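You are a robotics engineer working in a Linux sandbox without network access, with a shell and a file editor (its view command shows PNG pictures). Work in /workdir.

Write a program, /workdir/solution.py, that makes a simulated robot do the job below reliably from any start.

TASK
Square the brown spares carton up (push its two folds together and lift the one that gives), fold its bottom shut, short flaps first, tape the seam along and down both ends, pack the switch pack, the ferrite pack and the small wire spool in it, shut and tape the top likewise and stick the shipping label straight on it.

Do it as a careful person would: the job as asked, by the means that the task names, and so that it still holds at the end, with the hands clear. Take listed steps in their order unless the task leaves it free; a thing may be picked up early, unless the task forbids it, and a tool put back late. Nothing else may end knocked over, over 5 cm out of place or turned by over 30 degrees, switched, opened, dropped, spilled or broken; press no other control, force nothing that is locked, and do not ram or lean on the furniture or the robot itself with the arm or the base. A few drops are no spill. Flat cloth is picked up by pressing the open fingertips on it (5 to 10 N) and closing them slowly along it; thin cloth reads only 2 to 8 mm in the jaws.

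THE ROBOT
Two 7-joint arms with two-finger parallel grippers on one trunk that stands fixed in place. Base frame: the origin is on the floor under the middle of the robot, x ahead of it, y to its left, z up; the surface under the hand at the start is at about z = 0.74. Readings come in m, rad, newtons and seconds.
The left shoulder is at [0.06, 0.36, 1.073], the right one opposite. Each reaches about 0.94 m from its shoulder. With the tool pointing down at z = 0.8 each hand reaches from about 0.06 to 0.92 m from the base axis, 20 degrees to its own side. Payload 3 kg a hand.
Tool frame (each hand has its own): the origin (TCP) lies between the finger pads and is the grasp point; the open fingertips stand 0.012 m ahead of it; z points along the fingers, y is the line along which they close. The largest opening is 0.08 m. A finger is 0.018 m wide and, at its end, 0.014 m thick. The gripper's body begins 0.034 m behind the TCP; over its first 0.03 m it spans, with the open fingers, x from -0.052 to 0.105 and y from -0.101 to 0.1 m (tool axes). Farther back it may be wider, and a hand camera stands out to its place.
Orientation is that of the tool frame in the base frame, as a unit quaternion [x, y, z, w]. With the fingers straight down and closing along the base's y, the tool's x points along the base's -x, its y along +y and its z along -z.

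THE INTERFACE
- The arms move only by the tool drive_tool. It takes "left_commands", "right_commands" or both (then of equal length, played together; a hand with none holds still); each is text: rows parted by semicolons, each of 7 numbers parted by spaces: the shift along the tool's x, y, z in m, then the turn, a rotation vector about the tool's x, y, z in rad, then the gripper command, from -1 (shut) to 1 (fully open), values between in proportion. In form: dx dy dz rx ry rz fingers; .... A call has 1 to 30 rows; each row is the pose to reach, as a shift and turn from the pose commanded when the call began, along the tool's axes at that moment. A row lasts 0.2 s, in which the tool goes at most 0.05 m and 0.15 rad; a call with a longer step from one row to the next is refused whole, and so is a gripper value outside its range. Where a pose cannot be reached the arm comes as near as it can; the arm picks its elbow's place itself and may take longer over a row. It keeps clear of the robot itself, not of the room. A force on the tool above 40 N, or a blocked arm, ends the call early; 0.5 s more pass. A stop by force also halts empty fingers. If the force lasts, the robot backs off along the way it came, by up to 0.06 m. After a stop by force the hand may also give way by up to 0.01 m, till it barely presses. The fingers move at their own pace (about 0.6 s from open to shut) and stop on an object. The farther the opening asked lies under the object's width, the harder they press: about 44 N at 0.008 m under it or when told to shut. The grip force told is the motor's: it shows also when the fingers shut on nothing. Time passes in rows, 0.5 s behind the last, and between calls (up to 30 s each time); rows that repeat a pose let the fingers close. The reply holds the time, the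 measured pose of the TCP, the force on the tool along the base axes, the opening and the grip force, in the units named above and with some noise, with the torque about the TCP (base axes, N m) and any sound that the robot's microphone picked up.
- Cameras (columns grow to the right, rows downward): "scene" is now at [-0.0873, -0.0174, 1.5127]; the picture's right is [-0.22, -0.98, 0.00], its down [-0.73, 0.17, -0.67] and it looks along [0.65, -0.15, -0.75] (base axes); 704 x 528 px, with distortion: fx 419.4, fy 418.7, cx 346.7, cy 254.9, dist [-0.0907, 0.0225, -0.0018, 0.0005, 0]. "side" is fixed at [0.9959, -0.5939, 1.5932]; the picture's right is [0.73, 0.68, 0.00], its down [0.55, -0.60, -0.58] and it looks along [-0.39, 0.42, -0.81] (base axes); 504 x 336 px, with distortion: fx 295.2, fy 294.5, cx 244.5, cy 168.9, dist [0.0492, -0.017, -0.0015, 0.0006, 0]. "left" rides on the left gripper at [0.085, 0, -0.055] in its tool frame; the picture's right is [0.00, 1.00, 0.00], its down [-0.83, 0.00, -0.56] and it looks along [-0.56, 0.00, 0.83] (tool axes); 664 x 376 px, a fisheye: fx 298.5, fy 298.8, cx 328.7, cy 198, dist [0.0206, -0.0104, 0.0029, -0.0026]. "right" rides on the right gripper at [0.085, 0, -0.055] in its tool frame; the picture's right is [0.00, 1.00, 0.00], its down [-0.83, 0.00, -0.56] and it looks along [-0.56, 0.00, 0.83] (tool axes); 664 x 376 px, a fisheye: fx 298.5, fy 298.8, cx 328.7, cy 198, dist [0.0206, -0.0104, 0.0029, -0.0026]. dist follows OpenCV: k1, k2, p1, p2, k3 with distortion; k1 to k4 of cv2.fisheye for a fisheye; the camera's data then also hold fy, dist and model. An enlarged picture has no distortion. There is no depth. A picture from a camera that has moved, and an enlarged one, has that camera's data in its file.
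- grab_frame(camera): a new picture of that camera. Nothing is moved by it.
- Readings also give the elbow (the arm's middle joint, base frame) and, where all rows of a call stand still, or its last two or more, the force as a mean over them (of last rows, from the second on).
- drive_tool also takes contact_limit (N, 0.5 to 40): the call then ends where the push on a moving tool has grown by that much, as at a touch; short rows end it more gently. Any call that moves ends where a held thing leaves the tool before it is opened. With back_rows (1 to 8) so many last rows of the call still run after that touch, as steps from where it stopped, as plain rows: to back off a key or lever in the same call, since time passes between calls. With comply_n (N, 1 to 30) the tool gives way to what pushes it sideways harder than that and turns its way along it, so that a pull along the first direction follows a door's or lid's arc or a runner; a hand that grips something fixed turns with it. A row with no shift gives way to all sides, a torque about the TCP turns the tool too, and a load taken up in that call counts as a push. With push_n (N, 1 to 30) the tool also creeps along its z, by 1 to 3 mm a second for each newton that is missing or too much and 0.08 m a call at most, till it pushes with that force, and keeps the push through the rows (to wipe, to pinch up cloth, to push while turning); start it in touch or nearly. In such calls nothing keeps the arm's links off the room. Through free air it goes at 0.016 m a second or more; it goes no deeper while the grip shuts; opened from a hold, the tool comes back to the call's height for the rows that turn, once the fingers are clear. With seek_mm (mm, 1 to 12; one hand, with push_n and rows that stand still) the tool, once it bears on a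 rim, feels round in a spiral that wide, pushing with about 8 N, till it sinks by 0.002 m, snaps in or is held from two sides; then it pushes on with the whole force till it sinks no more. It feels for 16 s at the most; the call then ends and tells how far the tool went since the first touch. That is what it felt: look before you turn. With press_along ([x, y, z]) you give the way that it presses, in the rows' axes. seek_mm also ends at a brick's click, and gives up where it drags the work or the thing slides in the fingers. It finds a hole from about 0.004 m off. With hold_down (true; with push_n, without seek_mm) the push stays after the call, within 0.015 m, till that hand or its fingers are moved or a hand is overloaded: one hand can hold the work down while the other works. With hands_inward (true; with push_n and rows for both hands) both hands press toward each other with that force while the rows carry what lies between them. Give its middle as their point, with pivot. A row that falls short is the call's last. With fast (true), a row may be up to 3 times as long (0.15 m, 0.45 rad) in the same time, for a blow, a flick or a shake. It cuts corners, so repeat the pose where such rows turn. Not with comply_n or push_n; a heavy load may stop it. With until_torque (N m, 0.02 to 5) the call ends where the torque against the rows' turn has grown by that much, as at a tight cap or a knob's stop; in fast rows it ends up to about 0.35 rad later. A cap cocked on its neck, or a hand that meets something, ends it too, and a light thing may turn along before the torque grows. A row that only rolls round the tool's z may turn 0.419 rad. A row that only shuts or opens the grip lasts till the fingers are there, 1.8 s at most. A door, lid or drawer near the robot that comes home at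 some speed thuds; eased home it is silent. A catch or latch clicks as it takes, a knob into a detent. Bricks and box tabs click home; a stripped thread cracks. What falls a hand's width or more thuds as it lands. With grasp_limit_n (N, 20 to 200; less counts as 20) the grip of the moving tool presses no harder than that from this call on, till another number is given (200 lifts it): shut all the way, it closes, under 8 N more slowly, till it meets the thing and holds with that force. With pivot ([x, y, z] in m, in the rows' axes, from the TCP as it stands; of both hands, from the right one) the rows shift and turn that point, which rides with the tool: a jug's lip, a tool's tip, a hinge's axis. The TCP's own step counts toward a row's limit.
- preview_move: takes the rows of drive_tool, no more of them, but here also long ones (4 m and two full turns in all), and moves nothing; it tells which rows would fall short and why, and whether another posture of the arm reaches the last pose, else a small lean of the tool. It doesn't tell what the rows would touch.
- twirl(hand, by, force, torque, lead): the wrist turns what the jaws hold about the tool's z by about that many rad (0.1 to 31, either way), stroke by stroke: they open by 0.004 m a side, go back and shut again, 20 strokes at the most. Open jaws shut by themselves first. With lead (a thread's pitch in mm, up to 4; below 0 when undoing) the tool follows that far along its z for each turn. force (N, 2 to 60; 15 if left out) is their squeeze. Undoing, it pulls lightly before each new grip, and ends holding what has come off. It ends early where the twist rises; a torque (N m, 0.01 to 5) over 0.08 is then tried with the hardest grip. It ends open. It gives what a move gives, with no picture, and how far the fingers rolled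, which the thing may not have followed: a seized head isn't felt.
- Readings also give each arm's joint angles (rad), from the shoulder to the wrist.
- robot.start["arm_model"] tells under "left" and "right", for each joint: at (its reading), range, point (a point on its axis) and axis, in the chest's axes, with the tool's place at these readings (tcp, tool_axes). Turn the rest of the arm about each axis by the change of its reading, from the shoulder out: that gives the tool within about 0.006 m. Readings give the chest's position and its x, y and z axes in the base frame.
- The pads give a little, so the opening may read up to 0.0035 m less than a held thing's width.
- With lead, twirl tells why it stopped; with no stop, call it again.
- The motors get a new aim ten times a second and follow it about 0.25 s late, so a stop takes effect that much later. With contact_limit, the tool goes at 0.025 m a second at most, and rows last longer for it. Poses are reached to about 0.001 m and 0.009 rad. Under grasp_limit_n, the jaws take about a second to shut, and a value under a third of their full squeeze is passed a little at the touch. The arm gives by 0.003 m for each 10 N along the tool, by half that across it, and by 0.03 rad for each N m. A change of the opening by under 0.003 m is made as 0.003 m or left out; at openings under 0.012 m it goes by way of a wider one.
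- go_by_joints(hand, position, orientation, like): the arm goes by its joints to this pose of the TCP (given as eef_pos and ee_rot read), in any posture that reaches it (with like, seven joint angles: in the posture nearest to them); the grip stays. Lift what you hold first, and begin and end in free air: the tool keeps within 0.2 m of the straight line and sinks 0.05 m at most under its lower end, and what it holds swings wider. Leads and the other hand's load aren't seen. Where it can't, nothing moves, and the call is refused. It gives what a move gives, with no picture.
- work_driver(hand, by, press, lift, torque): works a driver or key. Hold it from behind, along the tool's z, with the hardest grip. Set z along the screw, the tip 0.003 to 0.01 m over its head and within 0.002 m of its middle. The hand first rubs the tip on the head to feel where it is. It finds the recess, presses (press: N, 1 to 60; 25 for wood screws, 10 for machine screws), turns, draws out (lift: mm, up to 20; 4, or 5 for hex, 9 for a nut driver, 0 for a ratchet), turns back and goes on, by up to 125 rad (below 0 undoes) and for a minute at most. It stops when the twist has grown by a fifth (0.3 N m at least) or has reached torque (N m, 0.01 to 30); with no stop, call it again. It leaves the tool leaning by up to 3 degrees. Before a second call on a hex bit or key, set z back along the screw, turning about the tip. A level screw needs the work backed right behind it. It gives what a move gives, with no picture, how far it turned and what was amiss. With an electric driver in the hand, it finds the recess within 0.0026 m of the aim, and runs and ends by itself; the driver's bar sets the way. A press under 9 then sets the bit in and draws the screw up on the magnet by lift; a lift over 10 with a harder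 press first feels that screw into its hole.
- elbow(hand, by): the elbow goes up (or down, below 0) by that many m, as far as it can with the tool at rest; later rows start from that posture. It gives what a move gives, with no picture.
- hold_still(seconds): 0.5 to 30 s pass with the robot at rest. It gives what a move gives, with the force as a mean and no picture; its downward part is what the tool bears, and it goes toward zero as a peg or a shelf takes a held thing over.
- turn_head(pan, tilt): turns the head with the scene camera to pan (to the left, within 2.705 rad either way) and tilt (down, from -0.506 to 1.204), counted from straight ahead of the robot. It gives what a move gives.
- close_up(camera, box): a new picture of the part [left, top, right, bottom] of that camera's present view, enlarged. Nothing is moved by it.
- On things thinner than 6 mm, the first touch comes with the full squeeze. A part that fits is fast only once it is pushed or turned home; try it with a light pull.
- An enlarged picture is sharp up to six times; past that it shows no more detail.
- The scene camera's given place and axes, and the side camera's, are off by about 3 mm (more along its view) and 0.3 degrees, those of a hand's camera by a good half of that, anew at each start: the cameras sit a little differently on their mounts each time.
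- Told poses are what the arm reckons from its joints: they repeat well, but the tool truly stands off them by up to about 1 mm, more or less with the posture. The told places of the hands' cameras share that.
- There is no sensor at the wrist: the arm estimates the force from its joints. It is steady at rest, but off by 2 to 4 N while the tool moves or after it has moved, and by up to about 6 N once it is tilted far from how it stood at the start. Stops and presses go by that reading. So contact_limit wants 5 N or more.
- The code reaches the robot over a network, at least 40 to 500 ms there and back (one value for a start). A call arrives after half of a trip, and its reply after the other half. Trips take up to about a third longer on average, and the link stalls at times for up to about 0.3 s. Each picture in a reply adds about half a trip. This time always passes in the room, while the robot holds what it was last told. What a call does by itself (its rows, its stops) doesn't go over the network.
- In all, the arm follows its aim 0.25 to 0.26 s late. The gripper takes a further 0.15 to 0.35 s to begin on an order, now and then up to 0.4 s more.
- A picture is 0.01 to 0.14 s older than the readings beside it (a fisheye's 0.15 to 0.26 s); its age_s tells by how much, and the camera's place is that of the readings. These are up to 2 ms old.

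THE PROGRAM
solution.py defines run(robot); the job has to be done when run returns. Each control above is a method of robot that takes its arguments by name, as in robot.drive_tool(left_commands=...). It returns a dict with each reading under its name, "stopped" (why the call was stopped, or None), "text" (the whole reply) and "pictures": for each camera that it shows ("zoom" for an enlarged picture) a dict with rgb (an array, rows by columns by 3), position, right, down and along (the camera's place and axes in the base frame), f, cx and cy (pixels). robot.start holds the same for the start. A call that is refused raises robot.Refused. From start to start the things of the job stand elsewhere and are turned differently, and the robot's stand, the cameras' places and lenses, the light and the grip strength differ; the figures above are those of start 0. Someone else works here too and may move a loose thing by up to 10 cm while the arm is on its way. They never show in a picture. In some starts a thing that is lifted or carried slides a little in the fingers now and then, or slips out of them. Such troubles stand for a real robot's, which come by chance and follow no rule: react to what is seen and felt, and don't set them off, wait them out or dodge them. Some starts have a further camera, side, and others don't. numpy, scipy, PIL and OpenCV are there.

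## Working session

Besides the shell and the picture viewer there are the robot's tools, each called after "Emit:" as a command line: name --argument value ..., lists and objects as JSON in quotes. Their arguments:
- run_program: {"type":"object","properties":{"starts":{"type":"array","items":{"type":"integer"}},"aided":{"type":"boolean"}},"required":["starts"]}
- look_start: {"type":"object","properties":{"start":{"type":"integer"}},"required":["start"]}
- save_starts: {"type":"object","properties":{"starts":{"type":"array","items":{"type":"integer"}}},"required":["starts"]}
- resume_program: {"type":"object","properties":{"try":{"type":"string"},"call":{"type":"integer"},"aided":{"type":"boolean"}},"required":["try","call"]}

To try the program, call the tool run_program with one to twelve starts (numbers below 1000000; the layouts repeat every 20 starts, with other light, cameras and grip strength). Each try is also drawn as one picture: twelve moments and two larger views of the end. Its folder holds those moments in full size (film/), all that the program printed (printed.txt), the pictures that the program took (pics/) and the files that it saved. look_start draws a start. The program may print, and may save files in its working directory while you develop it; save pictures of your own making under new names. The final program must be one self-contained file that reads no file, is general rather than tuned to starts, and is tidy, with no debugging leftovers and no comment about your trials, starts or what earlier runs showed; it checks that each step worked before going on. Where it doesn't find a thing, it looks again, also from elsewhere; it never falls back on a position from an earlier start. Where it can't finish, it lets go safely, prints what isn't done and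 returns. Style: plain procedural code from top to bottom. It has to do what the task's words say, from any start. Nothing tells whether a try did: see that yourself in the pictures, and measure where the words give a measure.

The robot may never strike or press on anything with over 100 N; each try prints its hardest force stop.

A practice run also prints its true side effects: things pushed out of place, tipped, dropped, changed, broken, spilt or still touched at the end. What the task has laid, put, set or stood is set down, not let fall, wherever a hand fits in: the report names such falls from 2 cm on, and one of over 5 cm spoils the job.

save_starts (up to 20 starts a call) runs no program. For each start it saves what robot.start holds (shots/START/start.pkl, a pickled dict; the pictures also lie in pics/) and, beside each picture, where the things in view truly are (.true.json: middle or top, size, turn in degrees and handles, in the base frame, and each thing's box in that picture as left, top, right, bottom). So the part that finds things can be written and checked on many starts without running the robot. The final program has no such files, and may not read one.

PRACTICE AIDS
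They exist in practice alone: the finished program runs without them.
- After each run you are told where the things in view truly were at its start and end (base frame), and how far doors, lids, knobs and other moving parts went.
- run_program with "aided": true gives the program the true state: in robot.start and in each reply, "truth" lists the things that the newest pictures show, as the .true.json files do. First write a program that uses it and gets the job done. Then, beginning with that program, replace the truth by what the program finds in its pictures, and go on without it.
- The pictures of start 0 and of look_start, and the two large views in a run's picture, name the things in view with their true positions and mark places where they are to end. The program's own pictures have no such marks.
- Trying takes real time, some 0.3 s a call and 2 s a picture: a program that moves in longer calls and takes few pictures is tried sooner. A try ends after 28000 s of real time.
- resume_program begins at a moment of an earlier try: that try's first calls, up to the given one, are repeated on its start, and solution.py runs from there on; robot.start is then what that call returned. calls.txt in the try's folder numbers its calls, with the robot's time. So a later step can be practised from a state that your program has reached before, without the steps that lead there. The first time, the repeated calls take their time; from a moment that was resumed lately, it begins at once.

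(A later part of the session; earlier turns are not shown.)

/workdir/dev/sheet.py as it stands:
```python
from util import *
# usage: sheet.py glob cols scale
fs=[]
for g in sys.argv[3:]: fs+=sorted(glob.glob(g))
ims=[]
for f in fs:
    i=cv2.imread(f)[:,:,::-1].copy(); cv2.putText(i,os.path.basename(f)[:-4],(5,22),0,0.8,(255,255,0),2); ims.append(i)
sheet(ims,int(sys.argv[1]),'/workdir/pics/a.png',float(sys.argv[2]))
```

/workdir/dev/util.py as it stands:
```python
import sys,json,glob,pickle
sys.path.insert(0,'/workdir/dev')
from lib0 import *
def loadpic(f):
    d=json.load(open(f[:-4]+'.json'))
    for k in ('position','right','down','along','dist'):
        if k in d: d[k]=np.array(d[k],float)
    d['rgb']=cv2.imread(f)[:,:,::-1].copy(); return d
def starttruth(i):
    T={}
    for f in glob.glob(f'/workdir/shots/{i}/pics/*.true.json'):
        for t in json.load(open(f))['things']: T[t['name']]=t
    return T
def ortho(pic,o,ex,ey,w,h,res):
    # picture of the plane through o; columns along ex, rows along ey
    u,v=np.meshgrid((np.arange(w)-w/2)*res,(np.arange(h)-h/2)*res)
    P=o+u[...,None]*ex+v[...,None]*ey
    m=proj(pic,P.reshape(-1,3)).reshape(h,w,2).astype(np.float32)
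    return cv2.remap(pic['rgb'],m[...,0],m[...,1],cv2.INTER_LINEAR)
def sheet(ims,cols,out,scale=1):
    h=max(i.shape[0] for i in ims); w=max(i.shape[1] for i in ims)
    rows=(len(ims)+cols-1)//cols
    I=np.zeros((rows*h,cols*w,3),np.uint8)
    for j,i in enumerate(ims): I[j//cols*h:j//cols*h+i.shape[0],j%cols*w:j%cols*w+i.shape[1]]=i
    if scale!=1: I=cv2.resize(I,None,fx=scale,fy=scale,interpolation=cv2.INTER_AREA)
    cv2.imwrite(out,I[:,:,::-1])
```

Emit:
run_program --starts '[20,23,25,26,28,29,33,38]' --aided true

```text
start 20: the program ran to its end; ended at 421 s after 222 calls; force stops 0; side effects: spares gun on the floor; picture: runs/067_start20/film.png
truly, at the start (base frame, m): brown spares carton middle [0.625, -0.314, 0.742], turned -85.0 degrees; switch pack middle [0.493, -0.01, 0.757], turned -102.0 degrees; brown spares carton inside top [0.585, -0.317, 0.818], turned -85.0 degrees; ferrite pack middle [0.602, -0.035, 0.756], turned -157.0 degrees; small wire spool middle [0.588, 0.104, 0.756], turned 76.0 degrees; shipping label middle [0.716, 0.101, 0.815], turned -89.0 degrees; brown spares carton left bottom flap middle [0.542, -0.285, 0.748], turned to 0.0 degrees (shut 90.0, open 0.0); brown spares carton front bottom flap middle [0.541, -0.321, 0.742], turned to 0.0 degrees (shut 90.0, open 0.0); brown spares carton back bottom flap middle [0.554, -0.47, 0.751], turned to 0.0 degrees (shut 90.0, open 0.0); brown spares carton left wall middle [0.622, -0.279, 0.748], turned to 2.0 degrees (shut 90.0, open 0.0); brown spares carton back wall middle [0.637, -0.463, 0.751], turned to 178.0 degrees (shut 90.0, open 0.0); label feeder middle [0.749, 0.102, 0.777], turned -89.0 degrees; brown spares carton left top flap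 middle [0.701, -0.272, 0.748], turned to 0.0 degrees (shut 90.0, open 0.0); brown spares carton front top flap middle [0.708, -0.307, 0.742], turned to 0.0 degrees (shut 90.0, open 0.0); brown spares carton back top flap middle [0.721, -0.456, 0.751], turned to 0.0 degrees (shut 90.0, open 0.0); red tape gun middle [0.62, -0.642, 0.769], turned 10.0 degrees
truly, at the end (base frame, m): brown spares carton middle [0.563, -0.337, 0.861], turned 21.0 degrees; switch pack middle [0.493, -0.01, 0.757], turned -102.0 degrees; brown spares carton inside top [0.535, -0.266, 0.901], turned 21.0 degrees; ferrite pack middle [0.602, -0.035, 0.756], turned -157.0 degrees; small wire spool middle [0.588, 0.104, 0.756], turned 76.0 degrees; shipping label middle [0.716, 0.101, 0.815], turned -89.0 degrees; brown spares carton left bottom flap middle [0.468, -0.292, 0.903], turned to 89.9 degrees (shut 90.0, open 0.0); brown spares carton front bottom flap middle [0.549, -0.302, 0.907], turned to 90.2 degrees (shut 90.0, open 0.0); brown spares carton left wall middle [0.432, -0.305, 0.861], turned to 88.4 degrees (shut 90.0, open 0.0)
truly, parts that move: brown spares carton left bottom flap turns from 90 (shut) to 0 (open) degrees: 0 at the start, 0 to 90 on the way, 89.9 at the end; brown spares carton front bottom flap turns from 90 (shut) to 0 (open) degrees: 0 at the start, -103.7 to 90.3 on the way, 90.2 at the end; brown spares carton back bottom flap turns from 90 (shut) to 0 (open) degrees: 0 at the start, -102.4 to 90.3 on the way, 90.2 at the end; brown spares carton left wall turns from 90 (shut) to 0 (open) degrees: 2 at the start, 2 to 135 on the way, 88.4 at the end; brown spares carton back wall turns from 90 (shut) to 0 (open) degrees: 178 at the start, 45 to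 178 on the way, 91.6 at the end; brown spares carton left top flap turns from 90 (shut) to 0 (open) degrees: 0 at the start, -2 to 0 on the way, -1.3 at the end; brown spares carton front top flap turns from 90 (shut) to 0 (open) degrees: 0 at the start, -2.9 to 2.6 on the way, 1.5 at the end; brown spares carton back top flap turns from 90 (shut) to 0 (open) degrees: 0 at the start, -1.4 to 4.3 on the way, 1.7 at the end
TROUBLE the gun does not sit in the jaws #167
TROUBLE the gun does not sit in the jaws #171
TROUBLE the tape gun was not found #191
TROUBLE the tape gun was not found #211
GAVE UP at 2 shutting and taping the bottom

start 23: the program ran to its end; ended at 162 s after 94 calls; force stops 0; side effects: none; picture: runs/067_start23/film.png
truly, at the start (base frame, m): brown spares carton middle [0.474, -0.203, 0.742], turned -86.0 degrees; switch pack middle [0.352, -0.005, 0.757], turned -147.0 degrees; brown spares carton inside top [0.434, -0.206, 0.818], turned -86.0 degrees; ferrite pack middle [0.478, 0.002, 0.756], turned 39.0 degrees; small wire spool middle [0.45, 0.143, 0.756], turned 59.0 degrees; shipping label middle [0.589, 0.163, 0.815], turned -83.0 degrees; label feeder middle [0.622, 0.166, 0.777], turned -83.0 degrees; brown spares carton back top flap middle [0.569, -0.347, 0.751], turned to 0.0 degrees (shut 90.0, open 0.0); brown spares carton back wall middle [0.485, -0.353, 0.751], turned to 178.0 degrees (shut 90.0, open 0.0); brown spares carton front top flap middle [0.558, -0.197, 0.742], turned to 0.0 degrees (shut 90.0, open 0.0); brown spares carton left top flap middle [0.551, -0.163, 0.748], turned to 0.0 degrees (shut 90.0, open 0.0); brown spares carton left wall middle [0.471, -0.168, 0.748], turned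 to 2.0 degrees (shut 90.0, open 0.0); carton leaflet middle [0.833, -0.184, 0.873], turned -90.0 degrees; brown spares carton back bottom flap middle [0.401, -0.359, 0.751], turned to 0.0 degrees (shut 90.0, open 0.0); brown spares carton front bottom flap middle [0.39, -0.21, 0.742], turned to 0.0 degrees (shut 90.0, open 0.0); brown spares carton left bottom flap middle [0.392, -0.174, 0.748], turned to 0.0 degrees (shut 90.0, open 0.0)
truly, at the end (base frame, m): brown spares carton middle [0.474, -0.211, 0.742], turned -86.0 degrees; switch pack middle [0.352, -0.005, 0.757], turned -147.0 degrees; brown spares carton inside top [0.435, -0.214, 0.818], turned -86.0 degrees; ferrite pack middle [0.478, 0.005, 0.756], turned 38.0 degrees; small wire spool middle [0.45, 0.143, 0.756], turned 59.0 degrees; shipping label middle [0.589, 0.163, 0.815], turned -83.0 degrees; red tape gun middle [0.484, -0.597, 0.769], turned -16.0 degrees; brown spares carton back bottom flap middle [0.4, -0.34, 0.831], turned to 0.0 degrees (shut 90.0, open 0.0); brown spares carton right bottom flap middle [0.407, -0.389, 0.785], turned to -0.0 degrees (shut 90.0, open 0.0); brown spares carton back wall middle [0.483, -0.334, 0.831], turned to 145.3 degrees (shut 90.0, open 0.0); brown spares carton right wall middle [0.487, -0.384, 0.785], turned to 34.7 degrees (shut 90.0, open 0.0)
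truly, parts that move: brown spares carton back top flap turns from 90 (shut) to 0 (open) degrees: 0 at the start, 0 to 0 on the way, 0 at the end; brown spares carton back wall turns from 90 (shut) to 0 (open) degrees: 178 at the start, 115.9 to 178 on the way, 145.3 at the end; brown spares carton front top flap turns from 90 (shut) to 0 (open) degrees: 0 at the start, 0 to 0 on the way, 0 at the end; brown spares carton left top flap turns from 90 (shut) to 0 (open) degrees: 0 at the start, 0 to 0 on the way, 0 at the end; brown spares carton left wall turns from 90 (shut) to 0 (open) degrees: 2 at the start, 2 to 64.1 on the way, 34.7 at the end; brown spares carton back bottom flap turns from 90 (shut) to 0 (open) degrees: 0 at the start, 0 to 0 on the way, 0 at the end; brown spares carton front bottom flap turns from 90 (shut) to 0 (open) degrees: 0 at the start, 0 to 0 on the way, 0 at the end; brown spares carton left bottom flap turns from 90 (shut) to 0 (open) degrees: 0 at the start, 0 to 0 on the way, 0 at the end
TROUBLE a move ended early (out of reach) #26
TROUBLE a move ended early (out of reach) #45
TROUBLE a move ended early (out of reach) #64
TROUBLE a move ended early (out of reach) #83
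GAVE UP at 1 squaring the carton up

start 25: the program ran to its end; ended at 401 s after 215 calls; force stops 0; side effects: spares gun on the floor; picture: runs/067_start25/film.png
truly, at the start (base frame, m): brown spares carton middle [0.666, -0.215, 0.742], turned -94.0 degrees; switch pack middle [0.565, -0.005, 0.757], turned 84.0 degrees; brown spares carton inside top [0.627, -0.213, 0.818], turned -94.0 degrees; ferrite pack middle [0.702, 0.052, 0.756], turned 38.0 degrees; small wire spool middle [0.622, 0.174, 0.756], turned 89.0 degrees; shipping label middle [0.745, 0.19, 0.815], turned -91.0 degrees; brown spares carton left bottom flap middle [0.589, -0.175, 0.748], turned to 0.0 degrees (shut 90.0, open 0.0); brown spares carton front bottom flap middle [0.582, -0.21, 0.742], turned to 0.0 degrees (shut 90.0, open 0.0); brown spares carton back bottom flap middle [0.573, -0.36, 0.751], turned to 0.0 degrees (shut 90.0, open 0.0); brown spares carton left wall middle [0.668, -0.18, 0.748], turned to 2.0 degrees (shut 90.0, open 0.0); brown spares carton right bottom flap middle [0.575, -0.395, 0.744], turned to -0.0 degrees (shut 90.0, open 0.0); brown spares carton back wall middle [0.657, -0.365, 0.751], turned to 178.0 degrees (shut 90.0, open 0.0); label feeder middle [0.778, 0.19, 0.777], turned -91.0 degrees; brown spares carton left top flap middle [0.748, -0.185, 0.748], turned to 0.0 degrees (shut 90.0, open 0.0); brown spares carton front top flap middle [0.75, -0.221, 0.742], turned to 0.0 degrees (shut 90.0, open 0.0); brown spares carton back top flap middle [0.74, -0.37, 0.751], turned to 0.0 degrees (shut 90.0, open 0.0)
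truly, at the end (base frame, m): brown spares carton middle [0.6, -0.344, 0.861], turned 6.0 degrees; switch pack middle [0.565, -0.005, 0.757], turned 84.0 degrees; brown spares carton inside top [0.591, -0.268, 0.901], turned 6.0 degrees; ferrite pack middle [0.702, 0.052, 0.756], turned 38.0 degrees; small wire spool middle [0.622, 0.174, 0.756], turned 89.0 degrees; shipping label middle [0.745, 0.19, 0.815], turned -91.0 degrees; brown spares carton left bottom flap middle [0.521, -0.276, 0.903], turned to 89.9 degrees (shut 90.0, open 0.0); brown spares carton front bottom flap middle [0.596, -0.306, 0.907], turned to 90.2 degrees (shut 90.0, open 0.0); brown spares carton left wall middle [0.483, -0.279, 0.861], turned to 87.9 degrees (shut 90.0, open 0.0)
truly, parts that move: brown spares carton left bottom flap turns from 90 (shut) to 0 (open) degrees: 0 at the start, 0 to 90 on the way, 89.9 at the end; brown spares carton front bottom flap turns from 90 (shut) to 0 (open) degrees: 0 at the start, -103.1 to 90.3 on the way, 90.2 at the end; brown spares carton back bottom flap turns from 90 (shut) to 0 (open) degrees: 0 at the start, -102.8 to 90.3 on the way, 90.2 at the end; brown spares carton left wall turns from 90 (shut) to 0 (open) degrees: 2 at the start, 2 to 135 on the way, 87.9 at the end; brown spares carton right bottom flap turns from 90 (shut) to 0 (open) degrees: -0 at the start, -0 to 90 on the way, 89.9 at the end; brown spares carton back wall turns from 90 (shut) to 0 (open) degrees: 178 at the start, 45 to 178 on the way, 92.1 at the end; brown spares carton left top flap turns from 90 (shut) to 0 (open) degrees: 0 at the start, -2.2 to 0 on the way, -1.3 at the end; brown spares carton front top flap turns from 90 (shut) to 0 (open) degrees: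 0 at the start, -2.4 to 2.7 on the way, 1.3 at the end
TROUBLE the gun does not sit in the jaws #161
TROUBLE the gun does not sit in the jaws #164
TROUBLE the tape gun was not found #184
TROUBLE the tape gun was not found #204
GAVE UP at 2 shutting and taping the bottom

start 26: the program ran to its end; ended at 445 s after 207 calls; force stops 0; side effects: spares gun on the floor; picture: runs/067_start26/film.png
truly, at the start (base frame, m): brown spares carton middle [0.616, -0.208, 0.742], turned -78.0 degrees; switch pack middle [0.524, 0.015, 0.757], turned -35.0 degrees; brown spares carton inside top [0.578, -0.216, 0.818], turned -78.0 degrees; ferrite pack middle [0.645, 0.092, 0.756], turned 85.0 degrees; small wire spool middle [0.561, 0.18, 0.756], turned 86.0 degrees; shipping label middle [0.742, 0.15, 0.815], turned -90.0 degrees; label feeder middle [0.775, 0.15, 0.777], turned -90.0 degrees; brown spares carton left bottom flap middle [0.531, -0.19, 0.748], turned to 0.0 degrees (shut 90.0, open 0.0); brown spares carton left wall middle [0.609, -0.174, 0.748], turned to 2.0 degrees (shut 90.0, open 0.0); brown spares carton front bottom flap middle [0.534, -0.225, 0.742], turned to 0.0 degrees (shut 90.0, open 0.0); brown spares carton left top flap middle [0.687, -0.158, 0.748], turned to 0.0 degrees (shut 90.0, open 0.0); brown spares carton front top flap middle [0.698, -0.191, 0.742], turned to 0.0 degrees (shut 90.0, open 0.0); brown spares carton back bottom flap middle [0.565, -0.372, 0.751], turned to 0.0 degrees (shut 90.0, open 0.0); brown spares carton back wall middle [0.647, -0.355, 0.751], turned to 178.0 degrees (shut 90.0, open 0.0); brown spares carton back top flap middle [0.729, -0.338, 0.751], turned to 0.0 degrees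 (shut 90.0, open 0.0)
truly, at the end (base frame, m): brown spares carton middle [0.567, -0.338, 0.861], turned 21.0 degrees; switch pack middle [0.524, 0.015, 0.757], turned -35.0 degrees; brown spares carton inside top [0.539, -0.267, 0.901], turned 21.0 degrees; ferrite pack middle [0.645, 0.092, 0.756], turned 85.0 degrees; small wire spool middle [0.561, 0.18, 0.756], turned 86.0 degrees; shipping label middle [0.742, 0.15, 0.815], turned -90.0 degrees; brown spares carton left bottom flap middle [0.472, -0.294, 0.903], turned to 89.9 degrees (shut 90.0, open 0.0); brown spares carton left wall middle [0.437, -0.307, 0.861], turned to 88.4 degrees (shut 90.0, open 0.0); brown spares carton front bottom flap middle [0.553, -0.303, 0.907], turned to 90.2 degrees (shut 90.0, open 0.0)
truly, parts that move: brown spares carton left bottom flap turns from 90 (shut) to 0 (open) degrees: 0 at the start, 0 to 90 on the way, 89.9 at the end; brown spares carton left wall turns from 90 (shut) to 0 (open) degrees: 2 at the start, 2 to 135 on the way, 88.4 at the end; brown spares carton front bottom flap turns from 90 (shut) to 0 (open) degrees: 0 at the start, -103.4 to 90.3 on the way, 90.2 at the end; brown spares carton left top flap turns from 90 (shut) to 0 (open) degrees: 0 at the start, -2.1 to 0 on the way, -1.3 at the end; brown spares carton front top flap turns from 90 (shut) to 0 (open) degrees: 0 at the start, -2 to 2.8 on the way, 1.2 at the end; brown spares carton back bottom flap turns from 90 (shut) to 0 (open) degrees: 0 at the start, -103.1 to 90.3 on the way, 90.2 at the end; brown spares carton back wall turns from 90 (shut) to 0 (open) degrees: 178 at the start, 45 to 178 on the way, 91.6 at the end; brown spares carton back top flap turns from 90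 (shut) to 0 (open) degrees: 0 at the start, -1.2 to 3.9 on the way, 1.6 at the end
TROUBLE the gun does not sit in the jaws #153
TROUBLE the gun does not sit in the jaws #156
TROUBLE the tape gun was not found #176
TROUBLE the tape gun was not found #196
GAVE UP at 2 shutting and taping the bottom

start 28: the program ran to its end; ended at 408 s after 212 calls; force stops 2, the hardest at 55 N; side effects: none; picture: runs/067_start28/film.png
truly, at the start (base frame, m): brown spares carton middle [0.452, -0.062, 0.742], turned -71.0 degrees; switch pack middle [0.337, 0.142, 0.757], turned -177.0 degrees; brown spares carton inside top [0.415, -0.075, 0.818], turned -71.0 degrees; ferrite pack middle [0.47, 0.241, 0.756], turned -9.0 degrees; small wire spool middle [0.416, 0.338, 0.756], turned 71.0 degrees; shipping label middle [0.593, 0.261, 0.815], turned -102.0 degrees; brown spares carton left bottom flap middle [0.365, -0.055, 0.748], turned to 0.0 degrees (shut 90.0, open 0.0); brown spares carton left wall middle [0.441, -0.029, 0.748], turned to 2.0 degrees (shut 90.0, open 0.0); brown spares carton front bottom flap middle [0.373, -0.09, 0.742], turned to 0.0 degrees (shut 90.0, open 0.0); brown spares carton left top flap middle [0.516, -0.003, 0.748], turned to 0.0 degrees (shut 90.0, open 0.0); brown spares carton front top flap middle [0.531, -0.035, 0.742], turned to 0.0 degrees (shut 90.0, open 0.0); brown spares carton back bottom flap middle [0.422, -0.231, 0.751], turned to 0.0 degrees (shut 90.0, open 0.0); brown spares carton back wall middle [0.501, -0.204, 0.751], turned to 178.0 degrees (shut 90.0, open 0.0); label feeder middle [0.625, 0.255, 0.777], turned -102.0 degrees; brown spares carton back top flap middle [0.58,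 -0.177, 0.751], turned to 0.0 degrees (shut 90.0, open 0.0)
truly, at the end (base frame, m): brown spares carton middle [0.508, -0.201, 0.861], turned 24.0 degrees; switch pack middle [0.337, 0.142, 0.757], turned -177.0 degrees; brown spares carton inside top [0.477, -0.131, 0.901], turned 24.0 degrees; ferrite pack middle [0.47, 0.241, 0.756], turned -9.0 degrees; small wire spool middle [0.416, 0.338, 0.756], turned 71.0 degrees; shipping label middle [0.593, 0.261, 0.815], turned -102.0 degrees
truly, parts that move: brown spares carton left bottom flap turns from 90 (shut) to 0 (open) degrees: 0 at the start, 0 to 90 on the way, 90 at the end; brown spares carton left wall turns from 90 (shut) to 0 (open) degrees: 2 at the start, 2 to 135 on the way, 87.5 at the end; brown spares carton front bottom flap turns from 90 (shut) to 0 (open) degrees: 0 at the start, -103.4 to 90.3 on the way, 90.3 at the end; brown spares carton left top flap turns from 90 (shut) to 0 (open) degrees: 0 at the start, -2.1 to 0 on the way, -1.3 at the end; brown spares carton front top flap turns from 90 (shut) to 0 (open) degrees: 0 at the start, -2.5 to 2.8 on the way, 1.1 at the end; brown spares carton back bottom flap turns from 90 (shut) to 0 (open) degrees: 0 at the start, -102.9 to 90.3 on the way, 90.3 at the end; brown spares carton back wall turns from 90 (shut) to 0 (open) degrees: 178 at the start, 45 to 178 on the way, 92.5 at the end; brown spares carton back top flap turns from 90 (shut) to 0 (open) degrees: 0 at the start, -1.2 to 4.8 on the way, 1.1 at the end
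TROUBLE a move ended early (stopped in row 18 (right hand): the force on the tool passed its limit at 45 N (th #153
TROUBLE the gun does not sit in the jaws #157
TROUBLE the tape gun was not found #177
TROUBLE a move ended early (stopped in row 2 (right hand): the force on the tool passed its limit at 55 N (the #201
GAVE UP at 2 shutting and taping the bottom

start 29: the program ran to its end; ended at 374 s after 207 calls; force stops 1, the hardest at 40 N; side effects: spares gun on the floor; picture: runs/067_start29/film.png
truly, at the start (base frame, m): brown spares carton middle [0.581, -0.181, 0.742], turned -95.0 degrees; switch pack middle [0.464, 0.105, 0.757], turned -64.0 degrees; brown spares carton inside top [0.541, -0.178, 0.818], turned -95.0 degrees; ferrite pack middle [0.576, 0.117, 0.756], turned -87.0 degrees; small wire spool middle [0.499, 0.235, 0.756], turned 98.0 degrees; shipping label middle [0.664, 0.177, 0.815], turned -84.0 degrees; brown spares carton left wall middle [0.584, -0.146, 0.748], turned to 2.0 degrees (shut 90.0, open 0.0); brown spares carton left top flap middle [0.664, -0.154, 0.748], turned to 0.0 degrees (shut 90.0, open 0.0); brown spares carton left bottom flap middle [0.505, -0.139, 0.748], turned to 0.0 degrees (shut 90.0, open 0.0); brown spares carton front top flap middle [0.664, -0.189, 0.742], turned to 0.0 degrees (shut 90.0, open 0.0); brown spares carton front bottom flap middle [0.497, -0.173, 0.742], turned to 0.0 degrees (shut 90.0, open 0.0); brown spares carton back wall middle [0.567, -0.331, 0.751], turned to 178.0 degrees (shut 90.0, open 0.0); brown spares carton back top flap middle [0.65, -0.338, 0.751], turned to 0.0 degrees (shut 90.0, open 0.0); brown spares carton back bottom flap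 middle [0.483, -0.323, 0.751], turned to 0.0 degrees (shut 90.0, open 0.0); brown spares carton right wall middle [0.564, -0.366, 0.744], turned to 2.0 degrees (shut 90.0, open 0.0); label feeder middle [0.697, 0.18, 0.777], turned -84.0 degrees
truly, at the end (base frame, m): brown spares carton middle [0.555, -0.323, 0.861], turned 18.0 degrees; switch pack middle [0.464, 0.105, 0.757], turned -64.0 degrees; brown spares carton inside top [0.532, -0.25, 0.901], turned 18.0 degrees; ferrite pack middle [0.576, 0.117, 0.756], turned -87.0 degrees; small wire spool middle [0.499, 0.235, 0.756], turned 98.0 degrees; shipping label middle [0.664, 0.177, 0.815], turned -84.0 degrees; brown spares carton left bottom flap middle [0.464, -0.273, 0.903], turned to 89.9 degrees (shut 90.0, open 0.0); brown spares carton front bottom flap middle [0.543, -0.287, 0.907], turned to 90.2 degrees (shut 90.0, open 0.0); brown spares carton left wall middle [0.427, -0.283, 0.861], turned to 88.3 degrees (shut 90.0, open 0.0)
truly, parts that move: brown spares carton left wall turns from 90 (shut) to 0 (open) degrees: 2 at the start, 2 to 135 on the way, 88.3 at the end; brown spares carton left top flap turns from 90 (shut) to 0 (open) degrees: 0 at the start, -2 to 0 on the way, -1.2 at the end; brown spares carton left bottom flap turns from 90 (shut) to 0 (open) degrees: 0 at the start, 0 to 90 on the way, 89.9 at the end; brown spares carton front top flap turns from 90 (shut) to 0 (open) degrees: 0 at the start, -2.6 to 2.9 on the way, 0.9 at the end; brown spares carton front bottom flap turns from 90 (shut) to 0 (open) degrees: 0 at the start, -103.5 to 90.3 on the way, 90.2 at the end; brown spares carton back wall turns from 90 (shut) to 0 (open) degrees: 178 at the start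, 45 to 178 on the way, 91.7 at the end; brown spares carton back top flap turns from 90 (shut) to 0 (open) degrees: 0 at the start, -1.2 to 4.7 on the way, 1 at the end; brown spares carton back bottom flap turns from 90 (shut) to 0 (open) degrees: 0 at the start, -102.6 to 90.3 on the way, 90.2 at the end
TROUBLE the gun does not sit in the jaws #169
TROUBLE the gun does not sit in the jaws #173
TROUBLE a move ended early (stopped in row 2 (right hand): the force on the tool passed its limit at 40 N (the #176
TROUBLE the tape gun was not found #196
GAVE UP at 2 shutting and taping the bottom

start 33: the program ran to its end; ended at 366 s after 206 calls; force stops 0; side effects: spares gun on the floor; picture: runs/067_start33/film.png
truly, at the start (base frame, m): brown spares carton middle [0.628, -0.036, 0.742], turned -95.0 degrees; switch pack middle [0.533, 0.183, 0.757], turned -74.0 degrees; brown spares carton inside top [0.589, -0.033, 0.818], turned -95.0 degrees; ferrite pack middle [0.643, 0.172, 0.756], turned 21.0 degrees; small wire spool middle [0.529, 0.293, 0.756], turned 83.0 degrees; shipping label middle [0.741, 0.252, 0.815], turned -84.0 degrees; brown spares carton back bottom flap middle [0.532, -0.178, 0.751], turned to 0.0 degrees (shut 90.0, open 0.0); brown spares carton back wall middle [0.615, -0.185, 0.751], turned to 178.0 degrees (shut 90.0, open 0.0); brown spares carton right bottom flap middle [0.533, -0.213, 0.744], turned to -0.0 degrees (shut 90.0, open 0.0); brown spares carton right wall middle [0.612, -0.221, 0.744], turned to 2.0 degrees (shut 90.0, open 0.0); brown spares carton back top flap middle [0.699, -0.193, 0.751], turned to 0.0 degrees (shut 90.0, open 0.0); brown spares carton front bottom flap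 middle [0.545, -0.029, 0.742], turned to 0.0 degrees (shut 90.0, open 0.0); brown spares carton right top flap middle [0.692, -0.227, 0.744], turned to -0.0 degrees (shut 90.0, open 0.0); brown spares carton left bottom flap middle [0.552, 0.006, 0.748], turned to 0.0 degrees (shut 90.0, open 0.0); brown spares carton left wall middle [0.632, -0.001, 0.748], turned to 2.0 degrees (shut 90.0, open 0.0); brown spares carton front top flap middle [0.712, -0.044, 0.742], turned to 0.0 degrees (shut 90.0, open 0.0)
truly, at the end (base frame, m): brown spares carton middle [0.577, -0.181, 0.861], turned 14.0 degrees; switch pack middle [0.533, 0.183, 0.757], turned -74.0 degrees; brown spares carton inside top [0.558, -0.107, 0.901], turned 14.0 degrees; ferrite pack middle [0.643, 0.172, 0.756], turned 21.0 degrees; small wire spool middle [0.529, 0.293, 0.756], turned 83.0 degrees; shipping label middle [0.741, 0.252, 0.815], turned -84.0 degrees
truly, parts that move: brown spares carton back bottom flap turns from 90 (shut) to 0 (open) degrees: 0 at the start, -102.4 to 90.3 on the way, 90.3 at the end; brown spares carton back wall turns from 90 (shut) to 0 (open) degrees: 178 at the start, 45 to 178 on the way, 91.4 at the end; brown spares carton right bottom flap turns from 90 (shut) to 0 (open) degrees: -0 at the start, -0 to 90 on the way, 89.9 at the end; brown spares carton right wall turns from 90 (shut) to 0 (open) degrees: 2 at the start, 2 to 135 on the way, 88.6 at the end; brown spares carton back top flap turns from 90 (shut) to 0 (open) degrees: 0 at the start, -0.8 to 4.3 on the way, 1.7 at the end; brown spares carton front bottom flap turns from 90 (shut) to 0 (open) degrees: 0 at the start, -103.7 to 90.3 on the way, 90.2 at the end; brown spares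 carton right top flap turns from 90 (shut) to 0 (open) degrees: -0 at the start, -0 to 1.1 on the way, 1.1 at the end; brown spares carton left bottom flap turns from 90 (shut) to 0 (open) degrees: 0 at the start, 0 to 90 on the way, 89.9 at the end
TROUBLE a move ended early (out of reach) #152
TROUBLE a move ended early (out of reach) #155
TROUBLE the tape gun was not found #175
TROUBLE the tape gun was not found #195
GAVE UP at 2 shutting and taping the bottom

start 38: the program ran to its end; ended at 398 s after 220 calls; force stops 1, the hardest at 40 N; side effects: spares gun on the floor; picture: runs/067_start38/film.png
truly, at the start (base frame, m): brown spares carton middle [0.586, -0.244, 0.742], turned -105.0 degrees; switch pack middle [0.503, 0.005, 0.757], turned 58.0 degrees; brown spares carton inside top [0.548, -0.234, 0.818], turned -105.0 degrees; ferrite pack middle [0.626, 0.012, 0.756], turned 49.0 degrees; small wire spool middle [0.578, 0.107, 0.756], turned 95.0 degrees; shipping label middle [0.742, 0.1, 0.815], turned -90.0 degrees; label feeder middle [0.775, 0.1, 0.777], turned -90.0 degrees; brown spares carton back wall middle [0.548, -0.389, 0.751], turned to 178.0 degrees (shut 90.0, open 0.0); brown spares carton back top flap middle [0.629, -0.411, 0.751], turned to 0.0 degrees (shut 90.0, open 0.0); brown spares carton back bottom flap middle [0.467, -0.368, 0.751], turned to 0.0 degrees (shut 90.0, open 0.0); brown spares carton front top flap middle [0.667, -0.266, 0.742], turned to 0.0 degrees (shut 90.0, open 0.0); brown spares carton left wall middle [0.595, -0.21, 0.748], turned to 2.0 degrees (shut 90.0, open 0.0); brown spares carton left top flap middle [0.673, -0.231, 0.748], turned to 0.0 degrees (shut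 90.0, open 0.0); brown spares carton front bottom flap middle [0.505, -0.223, 0.742], turned to 0.0 degrees (shut 90.0, open 0.0); brown spares carton left bottom flap middle [0.518, -0.19, 0.748], turned to 0.0 degrees (shut 90.0, open 0.0); red tape gun middle [0.673, -0.648, 0.769], turned 5.0 degrees
truly, at the end (base frame, m): brown spares carton middle [0.558, -0.345, 0.861], turned 19.0 degrees; switch pack middle [0.503, 0.005, 0.757], turned 58.0 degrees; brown spares carton inside top [0.533, -0.272, 0.901], turned 19.0 degrees; ferrite pack middle [0.626, 0.012, 0.756], turned 49.0 degrees; small wire spool middle [0.578, 0.107, 0.756], turned 95.0 degrees; shipping label middle [0.742, 0.1, 0.815], turned -90.0 degrees; brown spares carton left bottom flap middle [0.465, -0.297, 0.903], turned to 89.9 degrees (shut 90.0, open 0.0); brown spares carton front bottom flap middle [0.545, -0.309, 0.907], turned to 90.2 degrees (shut 90.0, open 0.0); brown spares carton left wall middle [0.429, -0.308, 0.861], turned to 88.2 degrees (shut 90.0, open 0.0)
truly, parts that move: brown spares carton back wall turns from 90 (shut) to 0 (open) degrees: 178 at the start, 45 to 178 on the way, 91.8 at the end; brown spares carton back top flap turns from 90 (shut) to 0 (open) degrees: 0 at the start, -1.1 to 4.6 on the way, 1.6 at the end; brown spares carton back bottom flap turns from 90 (shut) to 0 (open) degrees: 0 at the start, -102.4 to 90.3 on the way, 90.2 at the end; brown spares carton front top flap turns from 90 (shut) to 0 (open) degrees: 0 at the start, -1.8 to 2.5 on the way, 1 at the end; brown spares carton left wall turns from 90 (shut) to 0 (open) degrees: 2 at the start, 2 to 135 on the way, 88.2 at the end; brown spares carton left top flap turns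 from 90 (shut) to 0 (open) degrees: 0 at the start, -2 to 0 on the way, -1.3 at the end; brown spares carton front bottom flap turns from 90 (shut) to 0 (open) degrees: 0 at the start, -102.9 to 90.3 on the way, 90.2 at the end; brown spares carton left bottom flap turns from 90 (shut) to 0 (open) degrees: 0 at the start, 0 to 90 on the way, 89.9 at the end
TROUBLE the gun does not sit in the jaws #165
TROUBLE the gun does not sit in the jaws #169
TROUBLE the tape gun was not found #189
TROUBLE the tape gun was not found #209
GAVE UP at 2 shutting and taping the bottom
```

```bash
cd /workdir; for s in 20 25 26 29 33 38 28; do echo "--- $s"; awk '/== lay_tape/{p=1} /== recover_gun/{exit} p' runs/067_start$s/log.txt | grep -v "see#\|^Trouble\|plan" | cut -c1-135 | sed -e 's/L \[.*w0.07[0-9]* R/R/' | tr '\n' '|' | sed -e 's/  */ /g; s/heard: //g; s/>>#[0-9]* \[[^]]*\]| //g; s/#[0-9]* roll //g' | cut -c1-1500; echo; done
```

```text
--- 20
== lay_tape #109 t=218| #120 handle -0.4 -0.0104|#122 gun upright t=242 R [ 0.7347 -0.1841 1.1224] [-0.4 0.2 -2.2] w0.0220 ([0.55| -0.050 0.001 0.6 | -0.050 -0.001 2.4 | -0.050 -0.003 4.6 | -0.050 -0.005 6.1 | -0.050 -0.007 6.1 | -0.050 -0.009 7.0 | -0.050 -0.011 7.2 | -0.050 -0.013 6.1 | -0.032 -0.013 5.8 rip| -0.013 -0.013 5.1 rip| 0.100 0.001 0.9 | 0.100 -0.001 0.7 | 0.100 -0.003 6.0 | 0.100 -0.005 9.9 | 0.100 -0.007 14.6 | 0.050 -0.007 13.8 rip, rip| >>#147 ['rip, rip']|#148 along t=287 R [ 0.3676 -0.3113 1.0956] [0.6 0.5 4.1] w0.0223 ([0.554, -0.342| -0.014 0.001 0.1 | -0.014 -0.001 -0.6 | -0.014 -0.003 -0.8 | -0.014 -0.005 1.0 | -0.014 -0.007 2.9 rip| -0.014 -0.009 3.5 rip| -0.014 -0.011 4.2 rip| -0.014 -0.013 3.8 rip| -0.032 -0.013 3.9 rip| -0.050 -0.013 4.9 rip| #161 cut 46 | #162 cut 42 | #163 cut 38 snap|#165 taped t=313 R [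 0.302 -0.3357 1.0276] [ 0.1 -1.1 -1.7] w0.0220 ([0.563, -0.|== put_gun_back #165 t=313| see_handle:717 < see_gun_in_hand:1051 < put_gun_back:1064 < shut:1186|#168 TROUBLE the gun does not sit in the jaws t=316 R [ 0.2827 -0.3431 1.1274] [-|== let_go #168 t=316|== put_gun_back #169 t=318| see_handle:717 < see_gun_in_hand:1051 < put_gun_back:1064 < let_go:1425|#172 TROUBLE the gun does not sit in the jaws t=319 R [ 0.2825 -0.343 1.1276] [-|== let_go #172 t=319| >>#174 ['thud']|

--- 25
== lay_tape #101 t=199| #114 handle -0.4 -0.0116|#116 gun upright t=228 R [ 0.807 -0.2436 1.1221] [ 0.1 -2.1 -1.3] w0.0219 ([0.59| -0.050 0.001 -0.7 | -0.050 -0.001 0.8 | -0.050 -0.003 3.0 | -0.050 -0.005 4.0 | -0.050 -0.007 4.9 | -0.050 -0.009 5.3 | -0.050 -0.011 5.4 | -0.050 -0.013 6.1 | -0.032 -0.013 4.9 rip| -0.013 -0.013 5.3 rip| 0.100 0.001 -0.4 | 0.100 -0.001 -0.3 | 0.100 -0.003 -0.3 | 0.100 -0.005 4.9 | 0.100 -0.007 10.6 | 0.050 -0.007 11.9 rip, rip| >>#141 ['rip, rip']|#142 along t=272 R [ 0.4198 -0.2739 1.0971] [ 0.9 -2.1 6.4] w0.0219 ([0.589, -0.| -0.014 0.001 -0.5 | -0.014 -0.001 0.7 | -0.014 -0.003 3.8 | -0.014 -0.005 4.6 rip| -0.014 -0.007 3.4 rip| -0.014 -0.009 4.7 rip| -0.014 -0.011 4.7 rip| -0.014 -0.013 4.2 rip| -0.032 -0.013 3.7 rip| -0.050 -0.013 4.6 rip| #155 cut 46 | #156 cut 42 | #157 cut 38 snap|#159 taped t=298 R [ 0.3493 -0.2785 1.0283] [ 0.5 -1.8 -3. ] w0.0219 ([0.6, -0.34|== put_gun_back #159 t=298| see_handle:717 < see_gun_in_hand:1051 < put_gun_back:1064 < shut:1186|#162 TROUBLE the gun does not sit in the jaws t=301 R [ 0.3295 -0.2798 1.1275] [ |== let_go #162 t=301|== put_gun_back #163 t=303| see_handle:717 < see_gun_in_hand:1051 < put_gun_back:1064 < let_go:1425|#165 TROUBLE the gun does not sit in the jaws t=303 R [ 0.3303 -0.2796 1.128 ] [ |== let_go #165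 t=303| >>#167 ['thud, thud']|

--- 26
== lay_tape #98 t=221| #109 handle 0.4 -0.0142|#111 gun upright t=248 R [ 0.7396 -0.1846 1.1231] [ 0.4 -1.2 -3.2] w0.0220 ([0.56| -0.050 0.001 0.7 | -0.050 -0.001 -0.7 | -0.050 -0.003 3.1 | -0.050 -0.005 4.1 | -0.050 -0.007 4.3 | -0.050 -0.009 4.1 | -0.050 -0.011 5.7 | -0.050 -0.013 5.6 | -0.032 -0.013 3.4 rip| -0.013 -0.013 3.9 rip| 0.100 0.001 1.0 | 0.100 -0.001 1.6 | 0.100 -0.003 7.8 rip| 0.050 -0.003 7.5 rip, rip| >>#134 ['rip, rip']|#135 along t=296 R [ 0.3745 -0.3163 1.1007] [ 0.4 -0.7 1.3] w0.0220 ([0.559, -0.| -0.014 0.001 2.5 | -0.014 -0.001 5.2 | -0.014 -0.003 6.1 rip| -0.032 -0.003 3.7 rip| -0.032 -0.005 4.4 rip| -0.032 -0.007 3.6 rip| -0.032 -0.009 4.1 rip| -0.032 -0.011 5.3 rip| -0.032 -0.013 4.5 rip| -0.050 -0.013 5.4 rip| #148 cut 46 | #149 cut 42 snap|#151 taped t=324 R [ 0.2975 -0.345 1.0209] [ 1.8 -0.2 -0.8] w0.0223 ([0.569, -0.|== put_gun_back #151 t=324| see_handle:717 < see_gun_in_hand:1051 < put_gun_back:1064 < shut:1186|#154 TROUBLE the gun does not sit in the jaws t=327 R [ 0.2791 -0.3515 1.122 ] [ |== let_go #154 t=327|== put_gun_back #155 t=330| see_handle:717 < see_gun_in_hand:1051 < put_gun_back:1064 < let_go:1425|#157 TROUBLE the gun does not sit in the jaws t=330 R [ 0.2789 -0.3513 1.1215] [-|== let_go #157 t=330| >>#160 ['thud']|

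--- 29
== lay_tape #113 t=220| #126 handle 0.2 -0.0088|#128 gun upright t=247 L [ 0.491 -0.2611 0.9239] [-1.4 2.1 14.9] w0.0801 R [ 0.7433 -0.1703 1.1224] [ 2.5 -1.4 -6. ] w0.0219 ([0.55| -0.050 0.001 -0.5 | -0.050 -0.001 0.8 | -0.050 -0.003 0.2 | -0.050 -0.005 1.9 | -0.050 -0.007 4.8 | -0.050 -0.009 4.2 | -0.050 -0.011 4.9 | -0.050 -0.013 5.1 | -0.032 -0.013 2.9 rip| -0.013 -0.013 3.9 rip| 0.100 0.001 -0.2 | 0.100 -0.001 -0.4 | 0.100 -0.003 6.2 rip| 0.100 -0.005 9.6 rip| 0.050 -0.005 9.9 rip, rip| >>#152 ['rip']|#153 along t=289 L [ 0.4781 -0.197 0.9241] [ 1. 3.7 14.2] w0.0801 R [ 0.3731 -0.2869 1.0987] [ 2.8 -1.6 0.4] w0.0222 ([0.553, -0.| -0.014 0.001 3.9 | -0.014 -0.001 4.2 | -0.014 -0.003 3.3 | -0.014 -0.005 5.7 | -0.014 -0.007 7.6 rip| -0.032 -0.007 8.3 rip| -0.050 -0.007 8.1 | -0.050 -0.009 9.5 | #164 cut 46 | #165 cut 42 snap|#167 taped t=310 L [ 0.4785 -0.1967 0.9241] [ 1.5 1.2 14.6] w0.0801 R [ 0.2949 -0.3112 1.0212] [ 2.8 -0.8 -5.2] w0.0222 ([0.554, -0.|== put_gun_back #167 t=310| see_handle:717 < see_gun_in_hand:1051 < put_gun_back:1064 < shut:1186|#170 TROUBLE the gun does not sit in the jaws t=312 L [ 0.4784 -0.1975 0.9242] [ 1.3 1.5 13. ] w0.0801 R [ 0.2752 -0.3167 1.121 ] [ |== let_go #170 t=312|== put_gun_back #171 t=314| see_handle:717 < see_gun_in_hand:1051 < put_gun_back:1064 < let_go:1425|#174 TROUBLE the gun does not sit in the jaws t=315 L [ 0.4786 -0.1973 0.9242] [ 1.4 1.5 13.4] w0.0801 R [ 0.2756 -0.3165 1.1218] [ |== let_go #174 t=315| >>#176 ['thud', 'stop

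--- 33
== lay_tape #99 t=184| #110 handle 13.0 -0.0102|#112 gun upright t=206 L [ 0.5172 -0.1183 0.9234] [-2.4 -1.1 12.7] w0.0800 R [ 0.7755 -0.0439 1.122 ] [ 3.6 0.6 -1.9] w0.0221 ([0.57| -0.050 0.001 1.1 | -0.050 -0.001 1.4 | -0.050 -0.003 3.2 | -0.050 -0.005 5.3 | -0.050 -0.007 5.1 | -0.050 -0.009 5.3 | -0.050 -0.011 5.7 | -0.050 -0.013 6.6 | -0.032 -0.013 4.6 rip| -0.013 -0.013 4.8 | 0.100 0.001 3.1 | 0.100 -0.001 6.9 rip| 0.100 -0.003 10.9 rip| 0.050 -0.003 12.8 rip, rip| >>#135 ['rip']|#136 along t=248 L [ 0.5093 -0.0554 0.9236] [-1.5 0.9 16.7] w0.0800 R [ 0.4001 -0.1379 1.0983] [5. 0.4 2.2] w0.0223 ([0.577, -0.183| -0.014 0.001 2.6 | -0.014 -0.001 4.6 rip| -0.014 -0.003 4.9 rip| -0.014 -0.005 6.1 riprip| -0.032 -0.005 4.0 | -0.032 -0.007 6.4 rip| -0.050 -0.007 4.6 | -0.050 -0.009 5.1 | -0.050 -0.011 5.6 | -0.050 -0.013 5.8 | #149 cut 46 snap|#151 taped t=269 L [ 0.5091 -0.0564 0.9235] [-0.7 1.7 15.1] w0.0800 R [ 0.3093 -0.1614 1.0122] [ 2.5 0.8 -2. ] w0.0235 ([0.578, -0.|== put_gun_back #151 t=269| >>#152 ['right hand out of reach, approached as far as the arm can: row 2 (row 2: joint 4 at its end (1 is at the shoulder); short b| put_gun_back:1063 < shut:1186|#153 TROUBLE a move ended early (out of reach) t=270 L [ 0.5092 -0.0558 0.9235] [-1.6 1.2 14.9] w0.0800 R [ 0.3011 -0.1634 1.0129] [|== let_go #153 t=270|== put_gun_back #154 t=272| >>#155 ['right hand out of reach, approached as far as the arm can: row 1 (row 1: joint 4 at its end (1 is at the shoulder); short b| put_gu

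--- 38
== lay_tape #108 t=205| >>#116 ['stopped in row 3 (right hand): the force on the tool passed its limit at 40 N (the readings are from after the stop); the c| #121 handle -1.1 -0.0139|#123 gun upright t=233 R [ 0.7407 -0.1931 1.1219] [ 0.7 3.1 -3.6] w0.0220 ([0.55| -0.050 0.001 -0.3 | -0.050 -0.001 -0.8 | -0.050 -0.003 2.2 | -0.050 -0.005 3.8 | -0.050 -0.007 5.4 | -0.050 -0.009 4.7 | -0.050 -0.011 4.5 | -0.050 -0.013 4.6 | -0.032 -0.013 4.5 rip| -0.013 -0.013 5.1 rip| 0.100 0.001 0.4 | 0.100 -0.001 0.0 | 0.100 -0.003 2.3 | 0.100 -0.005 7.9 rip| 0.050 -0.005 9.3 rip, rip| >>#147 ['rip, rip']|#148 along t=275 R [ 0.3724 -0.3143 1.099 ] [1.2 2.8 0.2] w0.0220 ([0.558, -0.348| -0.014 0.001 1.2 | -0.014 -0.001 1.2 | -0.014 -0.003 2.2 | -0.014 -0.005 4.7 rip| -0.014 -0.007 5.5 rip| -0.032 -0.007 4.5 rip| -0.032 -0.009 6.6 rip| -0.050 -0.009 4.2 rip| -0.050 -0.011 6.3 rip| #160 cut 46 | #161 cut 42 snap|#163 taped t=297 R [ 0.2949 -0.3413 1.0215] [ 0.4 2. -4.2] w0.0223 ([0.56, -0.3|== put_gun_back #163 t=297| see_handle:717 < see_gun_in_hand:1051 < put_gun_back:1064 < shut:1186|#166 TROUBLE the gun does not sit in the jaws t=300 R [ 0.275 -0.3471 1.1217] [ |== let_go #166 t=300|== put_gun_back #167 t=302| see_handle:717 < see_gun_in_hand:1051 < put_gun_back:1064 < let_go:1425|#170 TROUBLE the gun does not sit in the jaws t=303 R [ 0.2751 -0.3471 1.1215] [ |== let_go #170 t=303| >>#172 ['thud, thud']|

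--- 28
== lay_tape #115 t=229| #128 handle 0.1 -0.0118|#130 gun upright t=258 R [ 0.6774 -0.0272 1.1222] [-2.4 -0.6 -4.9] w0.0218 ([0.50| -0.050 0.001 0.1 | -0.050 -0.001 -0.5 | -0.050 -0.003 1.4 | -0.050 -0.005 3.0 | -0.050 -0.007 4.7 | -0.050 -0.009 5.3 | -0.050 -0.011 5.7 | -0.050 -0.013 5.9 | -0.032 -0.013 5.3 rip| -0.013 -0.013 4.5 rip| 0.100 0.001 -0.8 | 0.100 -0.001 -0.4 | 0.100 -0.003 6.4 | 0.100 -0.005 12.1 | 0.050 -0.005 9.9 rip, rip| >>#153 ['rip, rip', 'stopped in row 18 (right hand): the force on the tool passed its limit at 45 N (the readings are from af| lay_tape:1158 < shut:1185|#154 TROUBLE a move ended early (stopped in row 18 (right hand): the force on the tool passed its limit at 45 N (the readings are from |== let_go #154 t=297|== put_gun_back #155 t=299| see_handle:717 < see_gun_in_hand:1051 < put_gun_back:1064 < let_go:1425|#158 TROUBLE the gun does not sit in the jaws t=300 R [ 0.4675 -0.119 1.1499] [-2.5|== let_go #158 t=300| >>#160 ['snap']|
```

```bash
cd /workdir && for s in 20 26 29 33; do ls runs/067_start$s/pics/*right.png | tail -8 | xargs -n1 basename | tr '\n' ' '; echo; done; grep -n "#15[2-4]\b" runs/067_start28/log.txt | cut -c1-420; grep -n "#2[3-6]\b\|plan\|stand_up" runs/067_start23/log.txt | head -12 | cut -c1-420;  grep "#11[3-8]\b" runs/067_start38/log.txt | cut -c1-300; grep "#15[2-5]\b" runs/067_start33/log.txt | cut -c1-300
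```

```text
127_right.png 130_right.png 132_right.png 140_right.png 191_right.png 195_right.png 213_right.png 233_right.png 
117_right.png 120_right.png 122_right.png 130_right.png 179_right.png 182_right.png 200_right.png 220_right.png 
105_right.png 132_right.png 137_right.png 139_right.png 148_right.png 194_right.png 198_right.png 218_right.png 
078_right.png 091_right.png 115_right.png 118_right.png 120_right.png 129_right.png 196_right.png 216_right.png 
65:   >>#153 ['heard: rip, rip', 'stopped in row 18 (right hand): the force on the tool passed its limit at 45 N (the readings are from after the stop); the commanded pose is now the measured one']
67:#154 TROUBLE a move ended early (stopped in row 18 (right hand): the force on the tool passed its limit at 45 N (the readings are from after the stop); the commanded pose is now the measured one) t=297 L [ 0.4161 -0.0834  0.9236] [-1.6  2.7  3.6] w0.0799 R [ 0.467 -0.119  1.112] [-2.5  0.2 -2.5] w0.0218 ([0.507, -0.197, 0.861], 24.0, 90) bb=90 bt=2 bw=92 fb=90 lb=90 lt=-1 lw=88 rb=90 rw=88
69:== let_go  #154 t=297
10:== stand_up  #20 t=31
11:  plan? stand_up 4.96 
12:  plan? stand_up 1.08 
13:  plan? stand_up 1.90 
14:  plan stand_up 1.08 {'l': array([-0.21, -0.96,  0.38,  2.84,  0.9 ,  0.53, -2.09])}
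15:   >>#26 ['left hand out of reach, approached as far as the arm can: row 1 (row 1: the arm would meet the other arm; short by 0.004 m and 0.0 rad)']
16:  stand_up:841 < set_up:898
23:== stand_up  #41 t=71
24:  plan? stand_up 4.95 
25:  plan? stand_up 0.92 
26:  plan? stand_up 1.88 
27:  plan stand_up 0.92 {'l': None}
  see#114 tape gun/0 r q0.71 (0.675 -0.647) 5 ERR 1.8 1.3 0.2 [t2:0.65 t3:0.55]
   >>#116 ['stopped in row 3 (right hand): the force on the tool passed its limit at 40 N (the readings are from after the stop); the commanded pose is now the measured one']
   >>#152 ['right hand out of reach, approached as far as the arm can: row 2 (row 2: joint 4 at its end (1 is at the shoulder); short by 0.011 m and 0.0 rad)']
#153 TROUBLE a move ended early (out of reach) t=270 L [ 0.5092 -0.0558  0.9235] [-1.6  1.2 14.9] w0.0800 R [ 0.3011 -0.1634  1.0129] [ 2.8  1.2 -2. ] w0.0235 ([0.578, -0.183, 0.861], 14.0, 90) bb=90 bt=2 bw=91 fb=90 lb=90 lt=-1 lw=89 rb=90 rw=89
== let_go  #153 t=270
== put_gun_back  #154 t=272
   >>#155 ['right hand out of reach, approached as far as the arm can: row 1 (row 1: joint 4 at its end (1 is at the shoulder); short by 0.006 m and 0.0 rad)']
```

```bash
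cd /workdir/dev && python3 sheet.py 3 0.7 '/workdir/runs/067_start20/pics/191_right.png' '/workdir/runs/067_start26/pics/179_right.png' '/workdir/runs/067_start33/pics/129_right.png' "$(ls /workdir/runs/067_start28/pics/*scene.png | awk -F/ '{n=$NF+0; if(n>=172&&n<=180)print}' | head -1)" "$(ls /workdir/runs/067_start28/pics/*scene.png | awk -F/ '{n=$NF+0; if(n>=148&&n<=156)print}' | head -1)" "$(ls /workdir/runs/067_start23/pics/*scene.png | awk -F/ '{n=$NF+0; if(n>=28&&n<=36)print}' | head -1)"; grep -n "^ *15[0-4]\b" /workdir/runs/067_start28/calls.txt | cut -c1-200; grep "^(15[23]," /workdir/runs/067_start28/joints.txt;  grep "^(2[3-6]," /workdir/runs/067_start23/joints.txt
```

```text
150:150 288.4 s drive_tool
151:151 290.4 s drive_tool
152:152 292.6 s drive_tool
153:153 296.8 s drive_tool
154:154 296.9 s grab_frame
(152, 'drive_tool', 292.6, [-0.897, -0.724, 1.806, 2.367, 2.122, 0.707, -1.805], [-0.499, 0.421, 0.717, 1.937, 1.213, 1.58, 1.009])
(153, 'drive_tool', 296.8, [-0.895, -0.724, 1.805, 2.37, 2.122, 0.709, -1.806], [-0.635, 0.075, 0.71, 2.285, 1.299, 1.773, 0.642])
(23, 'drive_tool', 38.7, [0.297, -0.379, 0.126, 2.34, 0.049, 1.176, -1.101], [-0.583, -0.445, -0.026, 2.321, -0.01, 1.271, -0.602])
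(24, 'go_by_joints', 40.9, [-0.234, -0.962, 0.398, 2.84, 0.925, 0.539, -2.108], [-0.583, -0.445, -0.026, 2.321, -0.01, 1.271, -0.602])
(25, 'drive_tool', 47.3, [1.29, 0.38, -0.054, 2.035, -1.33, 0.644, 0.738], [-0.583, -0.445, -0.026, 2.321, -0.01, 1.271, -0.604])
(26, 'drive_tool', 48.1, [1.3, 0.412, -0.058, 2.018, -1.361, 0.656, 0.77], [-0.583, -0.445, -0.026, 2.321, -0.01, 1.271, -0.602])
```

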